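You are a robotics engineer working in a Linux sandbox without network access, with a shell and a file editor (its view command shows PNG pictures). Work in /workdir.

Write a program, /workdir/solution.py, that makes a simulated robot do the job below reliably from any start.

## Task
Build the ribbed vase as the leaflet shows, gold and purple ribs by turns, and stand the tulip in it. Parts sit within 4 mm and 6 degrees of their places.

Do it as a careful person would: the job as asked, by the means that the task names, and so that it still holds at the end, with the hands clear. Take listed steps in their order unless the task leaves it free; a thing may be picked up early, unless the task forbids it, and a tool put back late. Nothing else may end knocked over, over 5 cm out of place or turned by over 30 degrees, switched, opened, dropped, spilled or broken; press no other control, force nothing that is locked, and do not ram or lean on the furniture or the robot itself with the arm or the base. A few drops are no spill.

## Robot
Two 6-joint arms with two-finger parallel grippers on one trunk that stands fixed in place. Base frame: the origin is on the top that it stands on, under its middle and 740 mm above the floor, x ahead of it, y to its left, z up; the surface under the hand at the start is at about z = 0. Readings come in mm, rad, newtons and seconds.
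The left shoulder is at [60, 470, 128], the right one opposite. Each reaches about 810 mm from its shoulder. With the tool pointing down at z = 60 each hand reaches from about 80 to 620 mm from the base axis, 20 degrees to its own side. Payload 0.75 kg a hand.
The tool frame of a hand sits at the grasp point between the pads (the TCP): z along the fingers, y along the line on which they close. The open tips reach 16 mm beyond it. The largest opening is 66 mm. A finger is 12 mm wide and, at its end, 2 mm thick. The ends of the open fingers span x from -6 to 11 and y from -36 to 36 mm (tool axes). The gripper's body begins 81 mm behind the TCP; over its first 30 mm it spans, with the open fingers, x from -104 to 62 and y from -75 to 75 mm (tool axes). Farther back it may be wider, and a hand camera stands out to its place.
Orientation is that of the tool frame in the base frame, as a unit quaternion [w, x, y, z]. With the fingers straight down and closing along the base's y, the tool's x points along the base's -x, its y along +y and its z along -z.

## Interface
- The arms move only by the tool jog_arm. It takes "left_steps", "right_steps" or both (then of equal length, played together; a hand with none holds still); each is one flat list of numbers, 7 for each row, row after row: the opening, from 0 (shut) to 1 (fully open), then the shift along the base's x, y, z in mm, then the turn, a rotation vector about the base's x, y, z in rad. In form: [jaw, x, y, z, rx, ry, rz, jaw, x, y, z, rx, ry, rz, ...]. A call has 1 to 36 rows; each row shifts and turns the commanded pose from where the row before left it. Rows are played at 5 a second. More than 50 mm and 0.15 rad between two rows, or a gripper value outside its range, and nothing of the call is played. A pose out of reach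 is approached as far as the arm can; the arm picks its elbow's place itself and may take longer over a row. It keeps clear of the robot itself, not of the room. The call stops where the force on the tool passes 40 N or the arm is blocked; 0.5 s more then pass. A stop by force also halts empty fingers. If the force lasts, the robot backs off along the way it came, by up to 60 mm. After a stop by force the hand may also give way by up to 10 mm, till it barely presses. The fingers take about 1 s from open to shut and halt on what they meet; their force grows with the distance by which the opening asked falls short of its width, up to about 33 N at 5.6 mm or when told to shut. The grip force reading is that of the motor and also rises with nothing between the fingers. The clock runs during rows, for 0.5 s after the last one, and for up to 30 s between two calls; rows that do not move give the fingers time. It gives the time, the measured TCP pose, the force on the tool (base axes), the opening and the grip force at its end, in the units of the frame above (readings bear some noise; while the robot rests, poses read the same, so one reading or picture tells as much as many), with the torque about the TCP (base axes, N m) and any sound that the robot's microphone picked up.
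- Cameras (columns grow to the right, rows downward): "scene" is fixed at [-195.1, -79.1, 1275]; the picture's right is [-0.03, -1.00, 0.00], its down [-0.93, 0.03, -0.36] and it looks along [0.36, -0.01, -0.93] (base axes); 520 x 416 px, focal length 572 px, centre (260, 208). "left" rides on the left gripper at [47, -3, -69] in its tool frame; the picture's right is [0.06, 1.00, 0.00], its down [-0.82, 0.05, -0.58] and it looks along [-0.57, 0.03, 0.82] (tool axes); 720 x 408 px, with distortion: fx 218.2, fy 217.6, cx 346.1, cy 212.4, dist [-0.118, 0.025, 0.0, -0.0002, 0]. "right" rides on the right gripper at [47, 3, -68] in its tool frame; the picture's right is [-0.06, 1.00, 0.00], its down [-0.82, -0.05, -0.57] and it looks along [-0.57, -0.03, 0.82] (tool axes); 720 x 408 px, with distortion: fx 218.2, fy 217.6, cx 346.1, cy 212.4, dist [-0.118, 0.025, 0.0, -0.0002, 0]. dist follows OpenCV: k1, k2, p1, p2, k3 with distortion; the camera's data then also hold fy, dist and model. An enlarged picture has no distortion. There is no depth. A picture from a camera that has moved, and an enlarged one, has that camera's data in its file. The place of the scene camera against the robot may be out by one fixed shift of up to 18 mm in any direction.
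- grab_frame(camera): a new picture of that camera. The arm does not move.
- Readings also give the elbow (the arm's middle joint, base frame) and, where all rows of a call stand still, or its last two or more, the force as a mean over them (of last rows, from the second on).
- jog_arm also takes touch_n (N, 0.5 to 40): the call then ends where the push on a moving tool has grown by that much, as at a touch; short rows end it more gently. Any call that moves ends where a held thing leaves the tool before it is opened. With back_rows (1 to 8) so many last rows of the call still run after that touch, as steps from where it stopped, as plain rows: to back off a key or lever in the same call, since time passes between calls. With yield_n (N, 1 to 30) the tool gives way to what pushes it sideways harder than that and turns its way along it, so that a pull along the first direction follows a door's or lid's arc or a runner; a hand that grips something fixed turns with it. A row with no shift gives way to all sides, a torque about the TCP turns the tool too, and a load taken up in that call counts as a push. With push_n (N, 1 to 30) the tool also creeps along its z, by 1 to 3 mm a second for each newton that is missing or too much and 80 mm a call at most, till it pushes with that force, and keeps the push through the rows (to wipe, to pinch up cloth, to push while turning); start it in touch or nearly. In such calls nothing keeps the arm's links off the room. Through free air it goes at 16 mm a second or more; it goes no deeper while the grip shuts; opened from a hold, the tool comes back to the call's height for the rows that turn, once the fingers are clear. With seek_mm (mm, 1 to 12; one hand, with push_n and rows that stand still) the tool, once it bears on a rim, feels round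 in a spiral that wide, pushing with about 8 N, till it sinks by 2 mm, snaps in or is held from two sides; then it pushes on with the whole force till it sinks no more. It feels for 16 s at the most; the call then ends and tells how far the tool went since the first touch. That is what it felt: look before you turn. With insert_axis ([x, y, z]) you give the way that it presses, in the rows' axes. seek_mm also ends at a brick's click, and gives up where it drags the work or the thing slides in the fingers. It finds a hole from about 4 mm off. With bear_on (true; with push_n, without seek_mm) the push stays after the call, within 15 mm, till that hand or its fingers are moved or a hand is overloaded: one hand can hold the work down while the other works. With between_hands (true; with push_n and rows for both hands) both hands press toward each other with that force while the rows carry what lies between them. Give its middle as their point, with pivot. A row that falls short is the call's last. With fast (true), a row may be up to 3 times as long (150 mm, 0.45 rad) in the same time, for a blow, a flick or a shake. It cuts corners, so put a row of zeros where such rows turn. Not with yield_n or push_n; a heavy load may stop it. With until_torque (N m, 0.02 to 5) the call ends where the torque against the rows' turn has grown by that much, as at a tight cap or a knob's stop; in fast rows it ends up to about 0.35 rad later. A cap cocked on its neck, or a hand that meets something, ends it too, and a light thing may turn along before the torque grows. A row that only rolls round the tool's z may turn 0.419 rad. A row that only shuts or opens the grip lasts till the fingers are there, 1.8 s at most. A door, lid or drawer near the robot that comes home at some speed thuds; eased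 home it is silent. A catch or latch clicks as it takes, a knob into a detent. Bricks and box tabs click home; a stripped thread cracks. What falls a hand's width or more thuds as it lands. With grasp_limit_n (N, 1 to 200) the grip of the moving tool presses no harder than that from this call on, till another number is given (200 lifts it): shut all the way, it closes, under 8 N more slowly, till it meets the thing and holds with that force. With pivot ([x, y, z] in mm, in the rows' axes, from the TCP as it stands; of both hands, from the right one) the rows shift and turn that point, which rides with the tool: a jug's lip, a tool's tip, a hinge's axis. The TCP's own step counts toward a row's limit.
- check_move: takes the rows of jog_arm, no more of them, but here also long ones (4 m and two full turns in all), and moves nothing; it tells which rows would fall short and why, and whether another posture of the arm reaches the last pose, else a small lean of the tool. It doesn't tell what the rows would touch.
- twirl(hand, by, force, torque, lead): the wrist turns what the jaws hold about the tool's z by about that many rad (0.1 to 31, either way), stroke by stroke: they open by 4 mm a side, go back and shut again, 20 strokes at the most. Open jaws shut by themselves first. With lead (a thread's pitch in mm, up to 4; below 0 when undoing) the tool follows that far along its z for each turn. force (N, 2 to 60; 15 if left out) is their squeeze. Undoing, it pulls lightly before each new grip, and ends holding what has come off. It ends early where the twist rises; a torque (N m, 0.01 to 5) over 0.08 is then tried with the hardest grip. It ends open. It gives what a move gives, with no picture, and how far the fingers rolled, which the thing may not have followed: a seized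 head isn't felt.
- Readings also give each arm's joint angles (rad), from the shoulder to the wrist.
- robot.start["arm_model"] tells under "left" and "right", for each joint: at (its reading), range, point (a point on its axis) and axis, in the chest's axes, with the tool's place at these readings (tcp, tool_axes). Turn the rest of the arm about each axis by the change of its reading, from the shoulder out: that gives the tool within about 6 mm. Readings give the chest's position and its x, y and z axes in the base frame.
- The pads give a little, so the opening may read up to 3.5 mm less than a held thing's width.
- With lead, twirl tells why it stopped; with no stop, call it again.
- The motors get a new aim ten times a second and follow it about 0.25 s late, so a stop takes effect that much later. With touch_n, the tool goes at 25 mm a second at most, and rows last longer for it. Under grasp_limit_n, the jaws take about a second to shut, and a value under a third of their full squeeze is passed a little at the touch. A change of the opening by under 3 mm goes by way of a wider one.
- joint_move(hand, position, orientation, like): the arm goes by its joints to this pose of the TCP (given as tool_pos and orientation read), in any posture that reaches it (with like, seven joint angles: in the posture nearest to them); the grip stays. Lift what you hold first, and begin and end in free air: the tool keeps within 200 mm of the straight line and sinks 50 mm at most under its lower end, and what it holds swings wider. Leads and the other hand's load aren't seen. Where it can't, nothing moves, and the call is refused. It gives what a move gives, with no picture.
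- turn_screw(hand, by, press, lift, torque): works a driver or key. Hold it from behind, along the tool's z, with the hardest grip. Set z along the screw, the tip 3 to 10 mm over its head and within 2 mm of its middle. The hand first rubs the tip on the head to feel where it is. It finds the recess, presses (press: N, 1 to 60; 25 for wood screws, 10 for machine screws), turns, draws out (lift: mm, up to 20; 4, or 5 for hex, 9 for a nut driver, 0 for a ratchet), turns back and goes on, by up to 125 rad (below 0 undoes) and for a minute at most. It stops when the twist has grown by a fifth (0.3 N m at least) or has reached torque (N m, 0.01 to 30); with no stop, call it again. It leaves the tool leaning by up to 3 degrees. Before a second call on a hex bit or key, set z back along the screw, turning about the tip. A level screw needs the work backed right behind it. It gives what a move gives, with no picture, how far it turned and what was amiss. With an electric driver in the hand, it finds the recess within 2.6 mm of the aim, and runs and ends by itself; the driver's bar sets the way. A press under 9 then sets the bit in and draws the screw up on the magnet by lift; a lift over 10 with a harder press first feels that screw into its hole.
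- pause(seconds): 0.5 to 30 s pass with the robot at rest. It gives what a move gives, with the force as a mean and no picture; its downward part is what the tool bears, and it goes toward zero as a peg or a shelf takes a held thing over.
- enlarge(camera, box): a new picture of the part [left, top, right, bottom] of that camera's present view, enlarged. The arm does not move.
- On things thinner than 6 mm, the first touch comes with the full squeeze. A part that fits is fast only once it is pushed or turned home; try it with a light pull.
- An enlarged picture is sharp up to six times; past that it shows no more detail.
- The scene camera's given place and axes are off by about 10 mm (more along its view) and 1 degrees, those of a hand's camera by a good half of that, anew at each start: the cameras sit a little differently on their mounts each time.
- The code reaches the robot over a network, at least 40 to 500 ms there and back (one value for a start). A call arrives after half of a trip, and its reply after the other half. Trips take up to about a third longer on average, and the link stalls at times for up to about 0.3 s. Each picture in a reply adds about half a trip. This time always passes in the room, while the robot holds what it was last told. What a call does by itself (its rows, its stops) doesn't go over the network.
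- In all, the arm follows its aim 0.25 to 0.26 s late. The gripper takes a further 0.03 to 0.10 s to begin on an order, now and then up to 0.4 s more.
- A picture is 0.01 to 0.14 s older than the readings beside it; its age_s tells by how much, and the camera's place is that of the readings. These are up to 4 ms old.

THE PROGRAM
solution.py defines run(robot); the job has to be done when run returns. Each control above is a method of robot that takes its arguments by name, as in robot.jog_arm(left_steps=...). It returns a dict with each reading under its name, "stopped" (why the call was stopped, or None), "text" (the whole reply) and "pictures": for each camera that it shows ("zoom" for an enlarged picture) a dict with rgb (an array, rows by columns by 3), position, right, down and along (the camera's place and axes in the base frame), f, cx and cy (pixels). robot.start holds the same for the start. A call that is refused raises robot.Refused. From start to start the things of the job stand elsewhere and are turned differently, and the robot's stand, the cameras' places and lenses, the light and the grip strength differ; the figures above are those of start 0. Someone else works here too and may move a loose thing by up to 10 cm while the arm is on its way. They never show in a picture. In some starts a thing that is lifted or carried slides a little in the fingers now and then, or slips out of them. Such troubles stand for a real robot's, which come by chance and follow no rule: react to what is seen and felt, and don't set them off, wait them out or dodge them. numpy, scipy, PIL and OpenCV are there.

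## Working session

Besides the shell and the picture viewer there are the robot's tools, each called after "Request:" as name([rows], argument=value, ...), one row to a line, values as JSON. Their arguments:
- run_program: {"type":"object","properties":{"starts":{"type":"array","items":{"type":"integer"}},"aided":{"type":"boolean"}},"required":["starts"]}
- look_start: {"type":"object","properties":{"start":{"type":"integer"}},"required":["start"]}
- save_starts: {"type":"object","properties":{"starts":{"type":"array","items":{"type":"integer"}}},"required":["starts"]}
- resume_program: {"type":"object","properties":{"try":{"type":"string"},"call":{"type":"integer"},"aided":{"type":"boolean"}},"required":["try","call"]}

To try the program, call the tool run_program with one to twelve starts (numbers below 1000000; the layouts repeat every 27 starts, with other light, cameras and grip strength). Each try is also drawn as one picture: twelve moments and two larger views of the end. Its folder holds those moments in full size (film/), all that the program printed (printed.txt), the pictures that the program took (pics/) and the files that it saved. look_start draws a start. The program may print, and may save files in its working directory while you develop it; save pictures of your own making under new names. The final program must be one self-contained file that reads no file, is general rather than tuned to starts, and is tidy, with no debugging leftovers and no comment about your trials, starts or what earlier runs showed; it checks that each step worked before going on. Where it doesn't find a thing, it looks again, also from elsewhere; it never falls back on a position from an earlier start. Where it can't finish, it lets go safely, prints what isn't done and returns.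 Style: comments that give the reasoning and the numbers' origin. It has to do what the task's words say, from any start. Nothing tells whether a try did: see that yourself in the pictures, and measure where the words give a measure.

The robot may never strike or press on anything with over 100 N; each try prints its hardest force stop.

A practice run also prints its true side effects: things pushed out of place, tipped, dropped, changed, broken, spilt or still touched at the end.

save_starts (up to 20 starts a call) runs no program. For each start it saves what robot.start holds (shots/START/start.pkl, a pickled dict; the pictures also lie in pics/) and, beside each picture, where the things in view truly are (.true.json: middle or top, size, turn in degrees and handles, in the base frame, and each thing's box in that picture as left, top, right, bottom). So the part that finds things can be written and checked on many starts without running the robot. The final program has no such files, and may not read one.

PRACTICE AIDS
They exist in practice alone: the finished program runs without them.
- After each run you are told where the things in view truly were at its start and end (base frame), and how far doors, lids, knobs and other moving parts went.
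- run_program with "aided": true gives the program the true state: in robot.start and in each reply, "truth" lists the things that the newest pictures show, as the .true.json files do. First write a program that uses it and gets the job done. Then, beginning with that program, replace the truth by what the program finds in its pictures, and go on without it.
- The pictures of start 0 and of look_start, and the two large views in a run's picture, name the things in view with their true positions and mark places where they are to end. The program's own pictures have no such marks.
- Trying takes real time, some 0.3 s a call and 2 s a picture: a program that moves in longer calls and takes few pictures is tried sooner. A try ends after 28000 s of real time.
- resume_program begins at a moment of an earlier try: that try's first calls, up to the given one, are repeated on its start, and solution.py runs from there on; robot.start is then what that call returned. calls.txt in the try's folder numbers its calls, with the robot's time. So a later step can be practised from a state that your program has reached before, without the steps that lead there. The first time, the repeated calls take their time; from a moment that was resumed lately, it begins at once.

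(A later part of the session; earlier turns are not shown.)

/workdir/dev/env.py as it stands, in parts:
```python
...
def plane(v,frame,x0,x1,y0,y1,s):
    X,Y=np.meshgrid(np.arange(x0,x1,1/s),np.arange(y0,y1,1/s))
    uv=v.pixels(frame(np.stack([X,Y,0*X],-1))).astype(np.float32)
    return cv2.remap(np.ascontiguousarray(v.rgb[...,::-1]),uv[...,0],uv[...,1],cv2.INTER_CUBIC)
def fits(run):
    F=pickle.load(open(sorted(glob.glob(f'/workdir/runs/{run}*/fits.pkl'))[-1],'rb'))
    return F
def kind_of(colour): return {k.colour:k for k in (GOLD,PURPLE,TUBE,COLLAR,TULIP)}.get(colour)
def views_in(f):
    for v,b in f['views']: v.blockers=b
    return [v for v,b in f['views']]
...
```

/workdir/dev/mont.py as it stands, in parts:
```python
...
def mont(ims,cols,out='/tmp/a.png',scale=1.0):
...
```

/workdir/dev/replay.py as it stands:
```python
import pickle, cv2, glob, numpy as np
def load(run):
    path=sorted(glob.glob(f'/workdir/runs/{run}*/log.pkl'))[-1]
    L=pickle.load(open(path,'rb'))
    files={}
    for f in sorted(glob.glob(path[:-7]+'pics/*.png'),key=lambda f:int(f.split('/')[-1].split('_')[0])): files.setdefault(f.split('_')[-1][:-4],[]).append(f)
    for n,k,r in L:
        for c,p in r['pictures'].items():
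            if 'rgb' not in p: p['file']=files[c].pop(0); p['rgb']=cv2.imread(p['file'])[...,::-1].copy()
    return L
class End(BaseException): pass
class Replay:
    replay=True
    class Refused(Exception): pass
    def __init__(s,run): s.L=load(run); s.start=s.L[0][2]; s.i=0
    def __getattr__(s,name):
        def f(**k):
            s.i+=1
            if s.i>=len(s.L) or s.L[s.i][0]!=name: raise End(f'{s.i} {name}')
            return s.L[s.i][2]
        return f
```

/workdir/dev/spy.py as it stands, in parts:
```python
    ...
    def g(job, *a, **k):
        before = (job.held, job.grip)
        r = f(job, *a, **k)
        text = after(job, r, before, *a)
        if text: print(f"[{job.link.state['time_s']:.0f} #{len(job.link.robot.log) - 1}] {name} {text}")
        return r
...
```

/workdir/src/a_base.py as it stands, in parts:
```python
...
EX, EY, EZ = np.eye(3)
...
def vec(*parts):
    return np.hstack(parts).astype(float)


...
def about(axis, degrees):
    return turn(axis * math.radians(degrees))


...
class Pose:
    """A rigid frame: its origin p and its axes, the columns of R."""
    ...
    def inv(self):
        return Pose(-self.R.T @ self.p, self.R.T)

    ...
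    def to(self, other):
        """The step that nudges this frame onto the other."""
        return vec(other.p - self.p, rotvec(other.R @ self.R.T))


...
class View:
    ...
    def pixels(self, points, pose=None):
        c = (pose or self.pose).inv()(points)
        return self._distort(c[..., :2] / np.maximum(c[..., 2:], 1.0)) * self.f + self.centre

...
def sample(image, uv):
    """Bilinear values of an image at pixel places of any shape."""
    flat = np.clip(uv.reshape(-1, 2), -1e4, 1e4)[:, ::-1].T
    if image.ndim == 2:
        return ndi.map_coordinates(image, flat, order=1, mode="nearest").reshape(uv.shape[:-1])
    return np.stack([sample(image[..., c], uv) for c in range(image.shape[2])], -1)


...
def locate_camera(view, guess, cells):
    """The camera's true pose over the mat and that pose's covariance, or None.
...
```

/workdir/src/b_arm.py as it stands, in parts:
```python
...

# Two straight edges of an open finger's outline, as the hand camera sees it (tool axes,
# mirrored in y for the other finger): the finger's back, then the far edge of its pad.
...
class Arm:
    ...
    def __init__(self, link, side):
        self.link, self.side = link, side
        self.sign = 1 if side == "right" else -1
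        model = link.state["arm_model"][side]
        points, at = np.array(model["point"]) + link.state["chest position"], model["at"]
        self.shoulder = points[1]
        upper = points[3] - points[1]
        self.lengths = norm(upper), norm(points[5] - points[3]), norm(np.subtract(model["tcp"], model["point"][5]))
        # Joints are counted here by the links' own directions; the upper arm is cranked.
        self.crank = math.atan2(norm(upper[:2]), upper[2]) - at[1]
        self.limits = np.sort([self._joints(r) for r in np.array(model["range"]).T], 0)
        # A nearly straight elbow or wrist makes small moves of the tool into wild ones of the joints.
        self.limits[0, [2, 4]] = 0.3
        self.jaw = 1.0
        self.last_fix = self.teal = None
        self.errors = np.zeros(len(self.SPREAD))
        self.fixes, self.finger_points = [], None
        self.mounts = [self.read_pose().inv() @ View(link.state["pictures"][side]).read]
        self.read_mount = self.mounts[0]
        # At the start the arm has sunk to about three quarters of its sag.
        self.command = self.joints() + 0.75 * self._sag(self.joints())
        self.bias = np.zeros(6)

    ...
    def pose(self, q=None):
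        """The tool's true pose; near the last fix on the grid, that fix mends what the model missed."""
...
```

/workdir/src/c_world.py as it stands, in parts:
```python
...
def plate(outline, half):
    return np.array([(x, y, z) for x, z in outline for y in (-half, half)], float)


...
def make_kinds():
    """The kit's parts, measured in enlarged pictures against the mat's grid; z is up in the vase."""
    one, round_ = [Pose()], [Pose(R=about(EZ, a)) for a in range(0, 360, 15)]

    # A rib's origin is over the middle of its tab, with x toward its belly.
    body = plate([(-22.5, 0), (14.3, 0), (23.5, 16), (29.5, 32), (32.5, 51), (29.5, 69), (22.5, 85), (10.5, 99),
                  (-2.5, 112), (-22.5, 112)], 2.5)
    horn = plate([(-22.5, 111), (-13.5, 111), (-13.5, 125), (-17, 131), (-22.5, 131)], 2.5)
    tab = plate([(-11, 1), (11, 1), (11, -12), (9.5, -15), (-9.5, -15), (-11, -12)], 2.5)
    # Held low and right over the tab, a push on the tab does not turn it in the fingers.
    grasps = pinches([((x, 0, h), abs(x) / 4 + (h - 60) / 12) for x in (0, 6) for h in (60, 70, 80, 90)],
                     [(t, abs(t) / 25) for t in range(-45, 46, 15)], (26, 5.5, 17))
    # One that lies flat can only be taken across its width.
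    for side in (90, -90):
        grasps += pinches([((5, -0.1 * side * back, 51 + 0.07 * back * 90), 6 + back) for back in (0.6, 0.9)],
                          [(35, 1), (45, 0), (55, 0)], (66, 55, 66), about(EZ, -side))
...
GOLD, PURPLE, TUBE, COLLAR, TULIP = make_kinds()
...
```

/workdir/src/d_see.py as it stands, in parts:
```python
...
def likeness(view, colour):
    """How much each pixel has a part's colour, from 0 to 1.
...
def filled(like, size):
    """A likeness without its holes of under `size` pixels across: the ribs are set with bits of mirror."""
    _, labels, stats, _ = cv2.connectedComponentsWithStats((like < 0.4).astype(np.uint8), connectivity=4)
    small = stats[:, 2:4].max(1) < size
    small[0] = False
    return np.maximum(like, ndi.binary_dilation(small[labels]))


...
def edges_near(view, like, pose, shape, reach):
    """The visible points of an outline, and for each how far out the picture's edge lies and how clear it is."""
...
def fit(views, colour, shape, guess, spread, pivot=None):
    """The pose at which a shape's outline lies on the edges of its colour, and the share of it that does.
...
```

View /tmp/a.png

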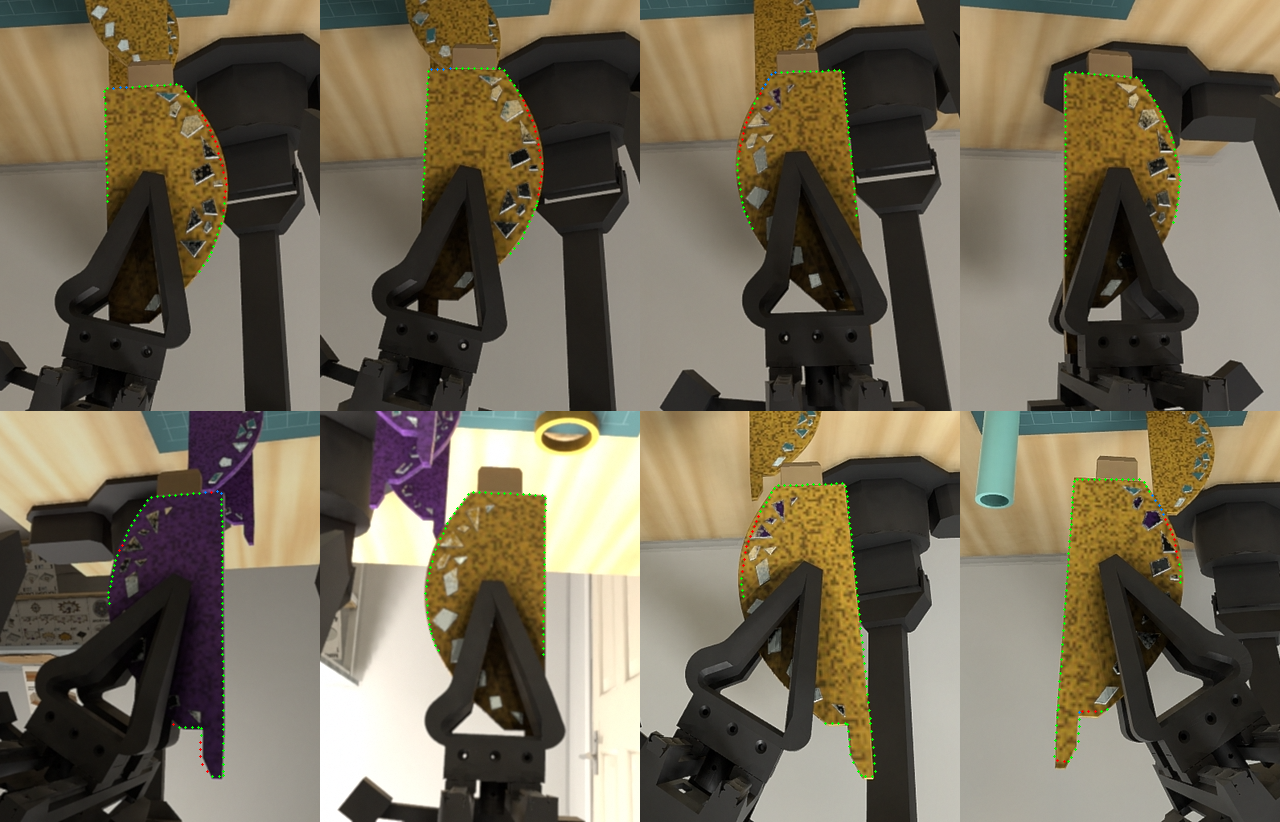

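```bash
cd /workdir && cat > /tmp/t.py <<'E'
exec(open('/workdir/dev/env.py').read())
ims=[]; acc=[]
for run,ids in (('018_start3',(41,107,143,180)),('018_start5',(39,75))):
    for i in ids:
        f=[f for f in fits(run) if f['i']==i][0]; vs=views_in(f); k=kind_of(f['colour']); tool=vs[0].tool; g=f['guess']
        p,sh=fit(vs[1:],k.colour,k.face,g,(4,.5,4,.5,5,.5),tool); v=vs[1]
        side=np.sign(p.inv()(v.pose.p)[1])
        im=plane(v,p@Pose((0,2.5*side,0),about(EX,90)),-30,40,-22,138,5)
        for x in range(-30,40,10): cv2.line(im,((x+30)*5,0),((x+30)*5,799),(255,255,0),1)
        for z in range(-20,138,10): cv2.line(im,(0,(z+22)*5),(349,(z+22)*5),(255,255,0),1)
        ims.append(im[::-1])
        X,Z=np.meshgrid(np.arange(-30,40,.2),np.arange(-22,138,.2)); P=p(np.stack([X,0*X+2.5*side*(X>=-99),Z],-1))
        L=sample(filled(likeness(v,k.colour),30),v.pixels(P)); acc.append(L)
mont([ims[i] for i in (1,3,4,5)],4)
for z in (1,4,8,12,16,20,26,32,40,45,51,56,62,69,76,85,92,99,105,110,114,118,122,125,127,129,130):
    r=int((z+22)/.2); s=''
    for L in acc:
        w=np.nonzero(L[r]>.5)[0]; s+=' [%6.1f %5.1f]'%(w[0]*.2-30,w[-1]*.2-30) if len(w) else ' '*15
    print('%3d'%z,s)
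E
rm -f /tmp/a.png; python3 /tmp/t.py
```

```text
  1  [ -22.6  14.8] [ -22.4  23.6] [ -22.8  14.6] [ -30.0  15.2] [ -21.8  13.4] [ -22.4  27.6]
  4  [ -22.4  17.2] [ -22.6  23.6] [ -23.0  16.4] [ -30.0  17.0] [ -22.2  15.6] [ -22.8  27.4]
  8  [ -22.6  20.4] [ -22.6  23.6] [ -23.2  19.4] [ -30.0  19.4] [ -22.4  18.2] [ -22.8  26.6]
 12  [ -22.6  22.6] [ -22.6  23.4] [ -23.2  21.6] [ -30.0  22.0] [ -22.4  20.6] [ -22.8  22.2]
 16  [ -22.6  25.0] [ -22.6  24.4] [ -23.2  24.0] [ -30.0  24.0] [ -22.4  23.0] [ -22.6  25.0]
 20  [ -22.6  27.0] [ -22.6  26.4] [ -23.2  26.2] [ -23.4  26.2] [ -22.4  25.2] [ -22.6  27.0]
 26  [ -22.8  29.6] [ -22.8  29.0] [ -23.4  28.6] [ -23.2  28.8] [ -22.4  28.2] [ -22.6  29.6]
 32  [ -22.8  31.2] [ -22.8  30.8] [ -23.4  30.2] [ -23.2  30.2] [ -22.2  29.6] [ -22.4  31.0]
 40  [ -22.6  33.0] [ -22.0  32.0] [ -23.2  31.4] [ -23.2  31.0] [ -22.4  31.4] [ -22.8  32.6]
 45  [ -22.6  33.6] [ -22.2  32.6] [ -23.2  31.6] [ -23.2  32.4] [ -22.4  31.8] [ -22.6  33.2]
 51  [ -22.6  33.6] [ -23.4  32.8] [ -23.2  31.8] [ -23.2  32.2] [ -22.4  32.0] [ -22.6  33.2]
 56  [ -22.6  33.2] [ -23.4  32.2] [ -23.2  31.4] [ -23.2  32.2] [ -22.4  31.8] [ -22.8  32.8]
 62  [ -22.4  31.8] [ -23.6  31.2] [ -23.2  30.4] [ -23.2  30.8] [ -22.4  30.6] [ -22.2  31.8]
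 69  [   6.8  30.8] [ -22.6  29.2] [ -23.2  28.6] [ -23.2  -4.8] [ -22.4  28.8] [ -23.0  11.4]
 76  [  -5.0  26.6] [ -22.8  26.4] [ -23.2  25.6] [ -23.0  -3.6] [ -22.4  26.0] [ -21.8  12.8]
 85  [ -15.2  21.8] [ -22.8  21.0] [ -23.0   0.2] [ -23.0  19.0] [  -6.2  21.0] [ -21.8  22.2]
 92  [ -18.6  16.4] [  -7.8   1.6] [ -23.0  -0.4] [ -23.0  -0.8] [  -9.0   1.8] [ -21.8  16.8]
 99  [ -21.2  -2.0] [ -10.6   8.4] [ -23.0   4.8] [ -23.0  -3.6] [ -11.8   7.6] [ -21.8  -2.8]
105  [ -22.0  -6.6] [  -8.8   2.0] [ -22.8   1.4] [ -22.8   1.8] [ -14.0   2.4] [ -22.6   0.4]
110  [ -21.6  -4.4] [ -17.0  -4.2] [ -10.4  -5.4] [ -22.8  -2.8] [ -15.8  -3.8] [ -22.8  -1.4]
114                                               [ -22.8 -14.8] [ -17.4 -15.8] [ -22.8 -13.4]
118                                               [ -22.6 -15.0]                [ -22.6 -13.4]
122                                               [ -22.4 -15.0]                [ -22.2 -13.4]
125                                [ -22.2 -19.0] [ -22.2 -15.6]                [ -22.2 -14.2]
127                                [ -22.2 -18.8] [ -22.2 -16.4]                [ -22.0 -15.0]
129                                [ -21.4 -18.8] [ -22.0 -17.4]                [ -22.0 -16.0]
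130                                [ -21.2 -18.8] [ -21.8 -17.8]                [ -22.0 -16.6]
```

View /tmp/a.png

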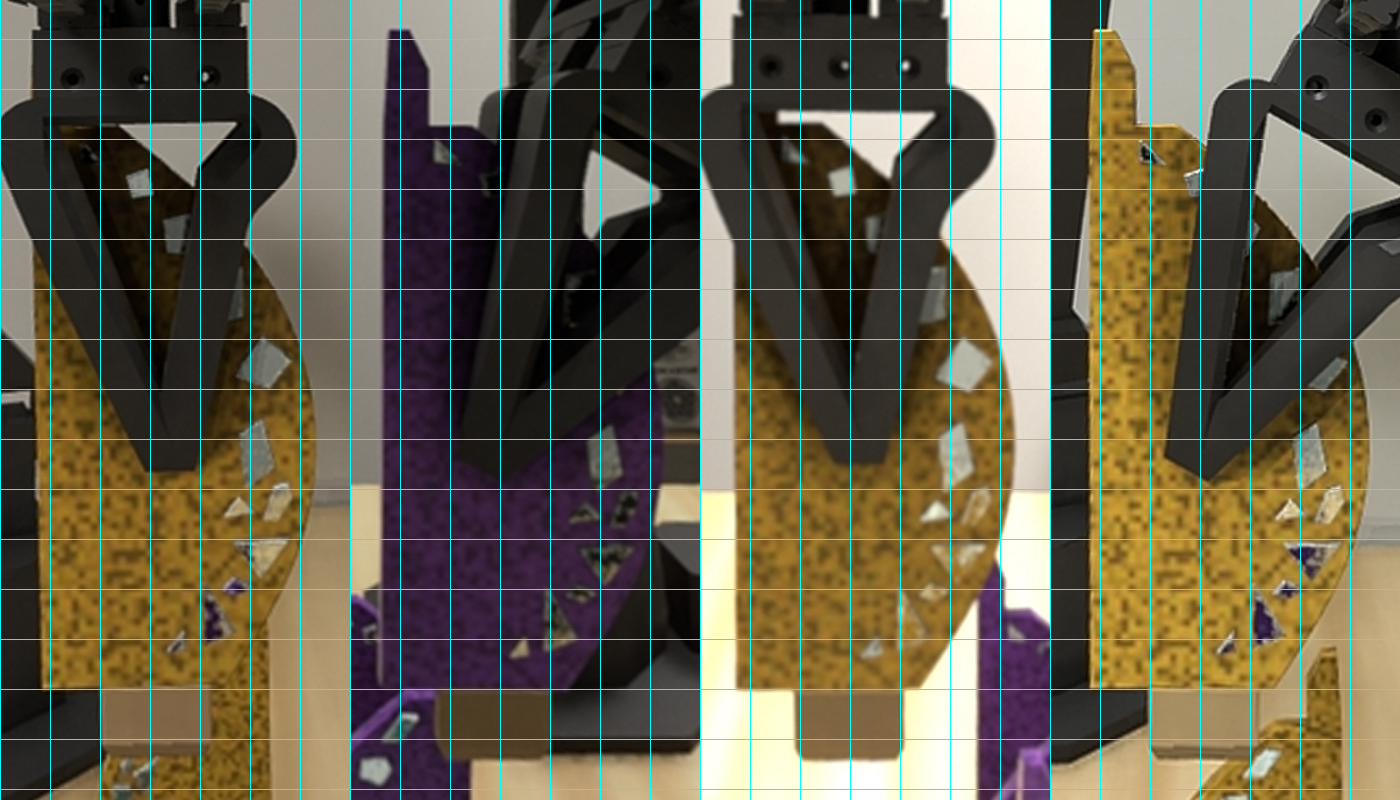

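```bash
cd /workdir && python3 - <<'E'
p='src/c_world.py'; s=open(p).read()
s=s.replace('''    body = plate([(-22.5, 0), (14.3, 0), (23.5, 16), (29.5, 32), (32.5, 51), (29.5, 69), (22.5, 85), (10.5, 99),
                  (-2.5, 112), (-22.5, 112)], 2.5)
    horn = plate([(-22.5, 111), (-13.5, 111), (-13.5, 125), (-17, 131), (-22.5, 131)], 2.5)''','''    body = plate([(-22.6, 0), (13.9, 0), (22.1, 12), (28.8, 26), (32, 39), (32.6, 51), (30.9, 63), (26.4, 76),
                  (18.8, 88), (8.4, 99), (-5.6, 112), (-22.6, 112)], 2.5)
    horn = plate([(-22.6, 111), (-14.2, 111), (-14.2, 123), (-17.8, 131), (-22, 131)], 2.5)''')
open(p,'w').write(s)
E
cat > /tmp/t.py <<'E'
exec(open('/workdir/dev/env.py').read())
R=[]
for run,F,ids in (('018_start3',vec(215,0,0),(41,107,143,180)),('018_start5',vec(215,-100,0),(39,75))):
    for i in ids:
        f=[f for f in fits(run) if f['i']==i][0]; vs=views_in(f); k=kind_of(f['colour']); tool=vs[0].tool; g=f['guess']
        t=max([t for t in f['truth'] if 'rib' in t['name']],key=lambda t:t['centre'][2]); c=vec(t['centre'])-F
        p,sh=fit(vs[1:],k.colour,k.face,g,(4,1,4,.5,5,.5),tool)
        print(run,f['i'],f['holder'],'guess err',g(k.shape.centre)-c,'new err',p(k.shape.centre)-c,'share %.2f'%sh,'tool y/rx/rz',(tool.inv()@p).inv().p[1].round(1),np.degrees(np.arcsin((tool.R.T@p.R)[[2,0],1])),'yaw %.1f/%d'%(math.degrees(math.atan2(p.R[1,0],p.R[0,0])),t['yaw']),'tilt %.1f/%d'%(math.degrees(math.acos(p.R[2,2])),t['tilt']))
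        pts,out,miss,clear,px=edges_near(vs[1],filled(likeness(vs[1],k.colour),30),p,k.face,3.0)
        R+= [vec(p.inv()(a),m) for a,m,cl in zip(pts,miss,clear) if cl>.5]
R=np.array(R); np.set_printoptions(precision=2)
for name,m in (('straight',R[:,0]<-22),('bottom',(R[:,2]<.1)&(R[:,0]>-22)),('shoulder',(abs(R[:,2]-112)<.1)&(R[:,0]>-13)),('hornside',(R[:,2]>112.5)&(R[:,2]<123)&(R[:,0]>-15)),('hornslope',(R[:,2]>123)&(R[:,2]<130.9)&(R[:,0]>-21)),('horntop',R[:,2]>130.9)): print(name,m.sum(),np.percentile(R[m,3],[25,50,75]) if m.any() else '')
for z in range(0,112,14):
    m=(R[:,0]>-5)&(R[:,2]>z+.1)&(R[:,2]<z+13.9); print(z,m.sum(),np.percentile(R[m,3],[25,50,75]) if m.any() else '')
E
python3 /tmp/t.py
```

```text
018_start3 41 left guess err [ 0.9  1.  -1.2] new err [-1.7  0.1  0.3] share 0.95 tool y/rx/rz -0.8 [-0.2  0.1] yaw 179.9/-180 tilt 1.1/0
018_start3 107 left guess err [0.8 0.1 0.4] new err [-0.6 -0.7  1.1] share 0.91 tool y/rx/rz 1.4 [ 0.1 -0.2] yaw -0.3/0 tilt 0.9/0
018_start3 143 left guess err [-0.6 -0.8  4.5] new err [-0.9 -0.3  1.3] share 1.00 tool y/rx/rz 0.3 [0.1 0.1] yaw -179.7/-179 tilt 1.3/1
018_start3 180 right guess err [-2.5  0.1 -0.9] new err [-1.3  0.7  0.3] share 0.91 tool y/rx/rz 1.2 [0.1 0. ] yaw 179.5/179 tilt 0.3/0
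018_start5 39 right guess err [-1.1 -1.2 -0.5] new err [ 0.4 -2.  -0.4] share 1.00 tool y/rx/rz -1.1 [-0.3  0.1] yaw 179.6/-180 tilt 0.5/1
018_start5 75 left guess err [ 1.1  0.9 -1.2] new err [-1.3 -0.3  0.9] share 1.00 tool y/rx/rz 0.8 [-0.   0.1] yaw -0.2/-1 tilt 0.8/0
straight 183 [-0.11  0.08  0.34]
bottom 65 [-0.28 -0.15  0.09]
shoulder 6 [-0.02 -0.    0.02]
hornside 7 [-0.68 -0.43  0.04]
hornslope 6 [-0.55 -0.32  0.01]
horntop 6 [-0.06 -0.04  0.22]
0 32 [-0.11  0.15  0.3 ]
14 30 [0.16 0.27 0.47]
28 30 [-0.17  0.18  0.4 ]
42 30 [-0.14  0.18  0.45]
56 21 [-0.12  0.11  0.21]
70 16 [-0.25 -0.19 -0.04]
84 3 [-0.01  0.02  0.05]
98 3 [0.25 0.26 0.3 ]
```

```bash
cd /workdir && cat > /tmp/t.py <<'E'
exec(open('/workdir/dev/env.py').read())
np.set_printoptions(precision=2); ims=[]
for run,F,ids in (('018_start3',vec(215,0,0),(41,107,143,180)),('018_start5',vec(215,-100,0),(39,75))):
    for i in ids:
        f=[f for f in fits(run) if f['i']==i][0]; vs=views_in(f)
        for v in vs:
            w=v.whole; fx=locate_camera(w,w.pose,0); c=f['result'][0](GOLD.shape.centre)
            def at(p): return p@w.pose.inv()
            J=np.hstack([np.eye(3),-np.cross(np.eye(3),c-w.pose.p).T*-1])
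            print(run,i,'cam',w.pose.p.round(),'fix-used',w.pose.to(fx[0])*vec(1,1,1,57,57,57),'at rib',at(fx[0])(c)-c,'sd',np.sqrt(np.diag(J@fx[1]@J.T)))
        im=np.ascontiguousarray(w.rgb[...,::-1]).copy()
        for x in np.arange(-115,166,20.):
            for y in np.arange(-320,321,20.):
                u=w.pixels(vec(x,y,8)); cv2.circle(im,(int(u[0]+.5),int(u[1]+.5)),0,(0,0,255),-1)
        ims.append(im)
        print([ (t['name'][:6],t['centre'],t['yaw']) for t in f['truth'] if 'board' in t['name']])
mont(ims[2:],2)
E
rm -f /tmp/a.png; python3 /tmp/t.py
```

```text
018_start3 41 cam [ 26. 111. 302.] fix-used [ 0.17  0.16 -0.1  -0.03  0.04  0.  ] at rib [ 0.14  0.13 -0.05] sd [0.5  0.2  0.15]
018_start3 41 cam [ -42. -127.  314.] fix-used [ 0.39  0.34  0.66 -0.09  0.08 -0.  ] at rib [0.31 0.24 0.28] sd [0.58 0.45 0.31]Traceback (most recent call last):
  File "/tmp/t.py", line 14, in <module>
    u=w.pixels(vec(x,y,8)); cv2.circle(im,(int(u[0]+.5),int(u[1]+.5)),0,(0,0,255),-1)
                            ~~~~~~~~~~^^^^^^^^^^^^^^^^^^^^^^^^^^^^^^^^^^^^^^^^^^^^^^^
cv2.error: OpenCV(4.12.0) :-1: error: (-5:Bad argument) in function 'circle'
> Overload resolution failed:
>  - Can't parse 'center'. Sequence item with index 0 has a wrong type
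>  - Can't parse 'center'. Sequence item with index 0 has a wrong type
```

View /tmp/a.png

```text
The path /tmp/a.png does not exist. Please provide a valid path.
```

```bash
cd /workdir && sed -i 's/u=w.pixels(vec(x,y,8));/u=np.clip(w.pixels(vec(x,y,8)),-9,999);/' /tmp/t.py; python3 /tmp/t.py
```

```text
018_start3 41 cam [ 26. 111. 302.] fix-used [ 0.17  0.16 -0.1  -0.03  0.04  0.  ] at rib [ 0.14  0.13 -0.05] sd [0.5  0.2  0.15]
018_start3 41 cam [ -42. -127.  314.] fix-used [ 0.39  0.34  0.66 -0.09  0.08 -0.  ] at rib [0.31 0.24 0.28] sd [0.58 0.45 0.31]
[('teal p', [240.0, 0.0, 22.0], -90.0)]
018_start3 107 cam [ 10. 112. 320.] fix-used [-0.14 -0.02  0.    0.   -0.03  0.  ] at rib [-0.11 -0.01 -0.02] sd [0.33 0.12 0.11]
018_start3 107 cam [ -33. -128.  317.] fix-used [ 0.44 -0.05  0.18 -0.    0.07  0.02] at rib [ 0.28 -0.05  0.17] sd [0.33 0.29 0.24]
[('teal p', [240.0, 0.0, 22.0], -90.0)]
018_start3 143 cam [-86. 109. 318.] fix-used [-0.1   0.06 -0.04 -0.01 -0.02 -0.  ] at rib [-0.07  0.05 -0.03] sd [0.25 0.15 0.1 ]
018_start3 143 cam [  20. -121.  312.] fix-used [ 1.96  0.57  0.77 -0.13  0.27  0.11] at rib [1.22 0.31 0.56] sd [0.75 0.45 0.39]
[('teal p', [240.0, 0.0, 22.0], -90.0)]
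018_start3 180 cam [-128. -103.  291.] fix-used [-0.03  0.03 -0.01 -0.   -0.   -0.  ] at rib [-0.02  0.02 -0.  ] sd [0.3  0.14 0.2 ]
018_start3 180 cam [  5.  79. 300.] fix-used [-0.6  -0.87  0.84  0.19 -0.1   0.01] at rib [-0.47 -0.71  0.13] sd [0.45 0.36 0.26]
[('teal p', [240.0, 0.0, 22.0], -90.0)]
018_start5 39 cam [ -18. -109.  319.] fix-used [ 0.48 -0.09  0.05  0.01  0.08  0.  ] at rib [ 0.37 -0.07 -0.01] sd [0.29 0.13 0.09]
018_start5 39 cam [ 26. 132. 314.] fix-used [ 0.32 -2.19  1.83  0.43  0.05 -0.01] at rib [ 0.22 -1.67  0.01] sd [0.59 0.59 0.2 ]
[('teal p', [240.0, -100.0, 22.0], -90.0)]
018_start5 75 cam [ 43. 177. 281.] fix-used [ 0.21 -0.11 -0.02  0.02  0.04 -0.01] at rib [ 0.19 -0.08  0.03] sd [1.17 0.28 0.34]
018_start5 75 cam [-32. -70. 308.] fix-used [-0.26 -0.01 -0.    0.   -0.04 -0.01] at rib [-0.17 -0.01 -0.  ] sd [0.41 0.31 0.21]
[('teal p', [240.0, -100.0, 22.0], -90.0)]
```

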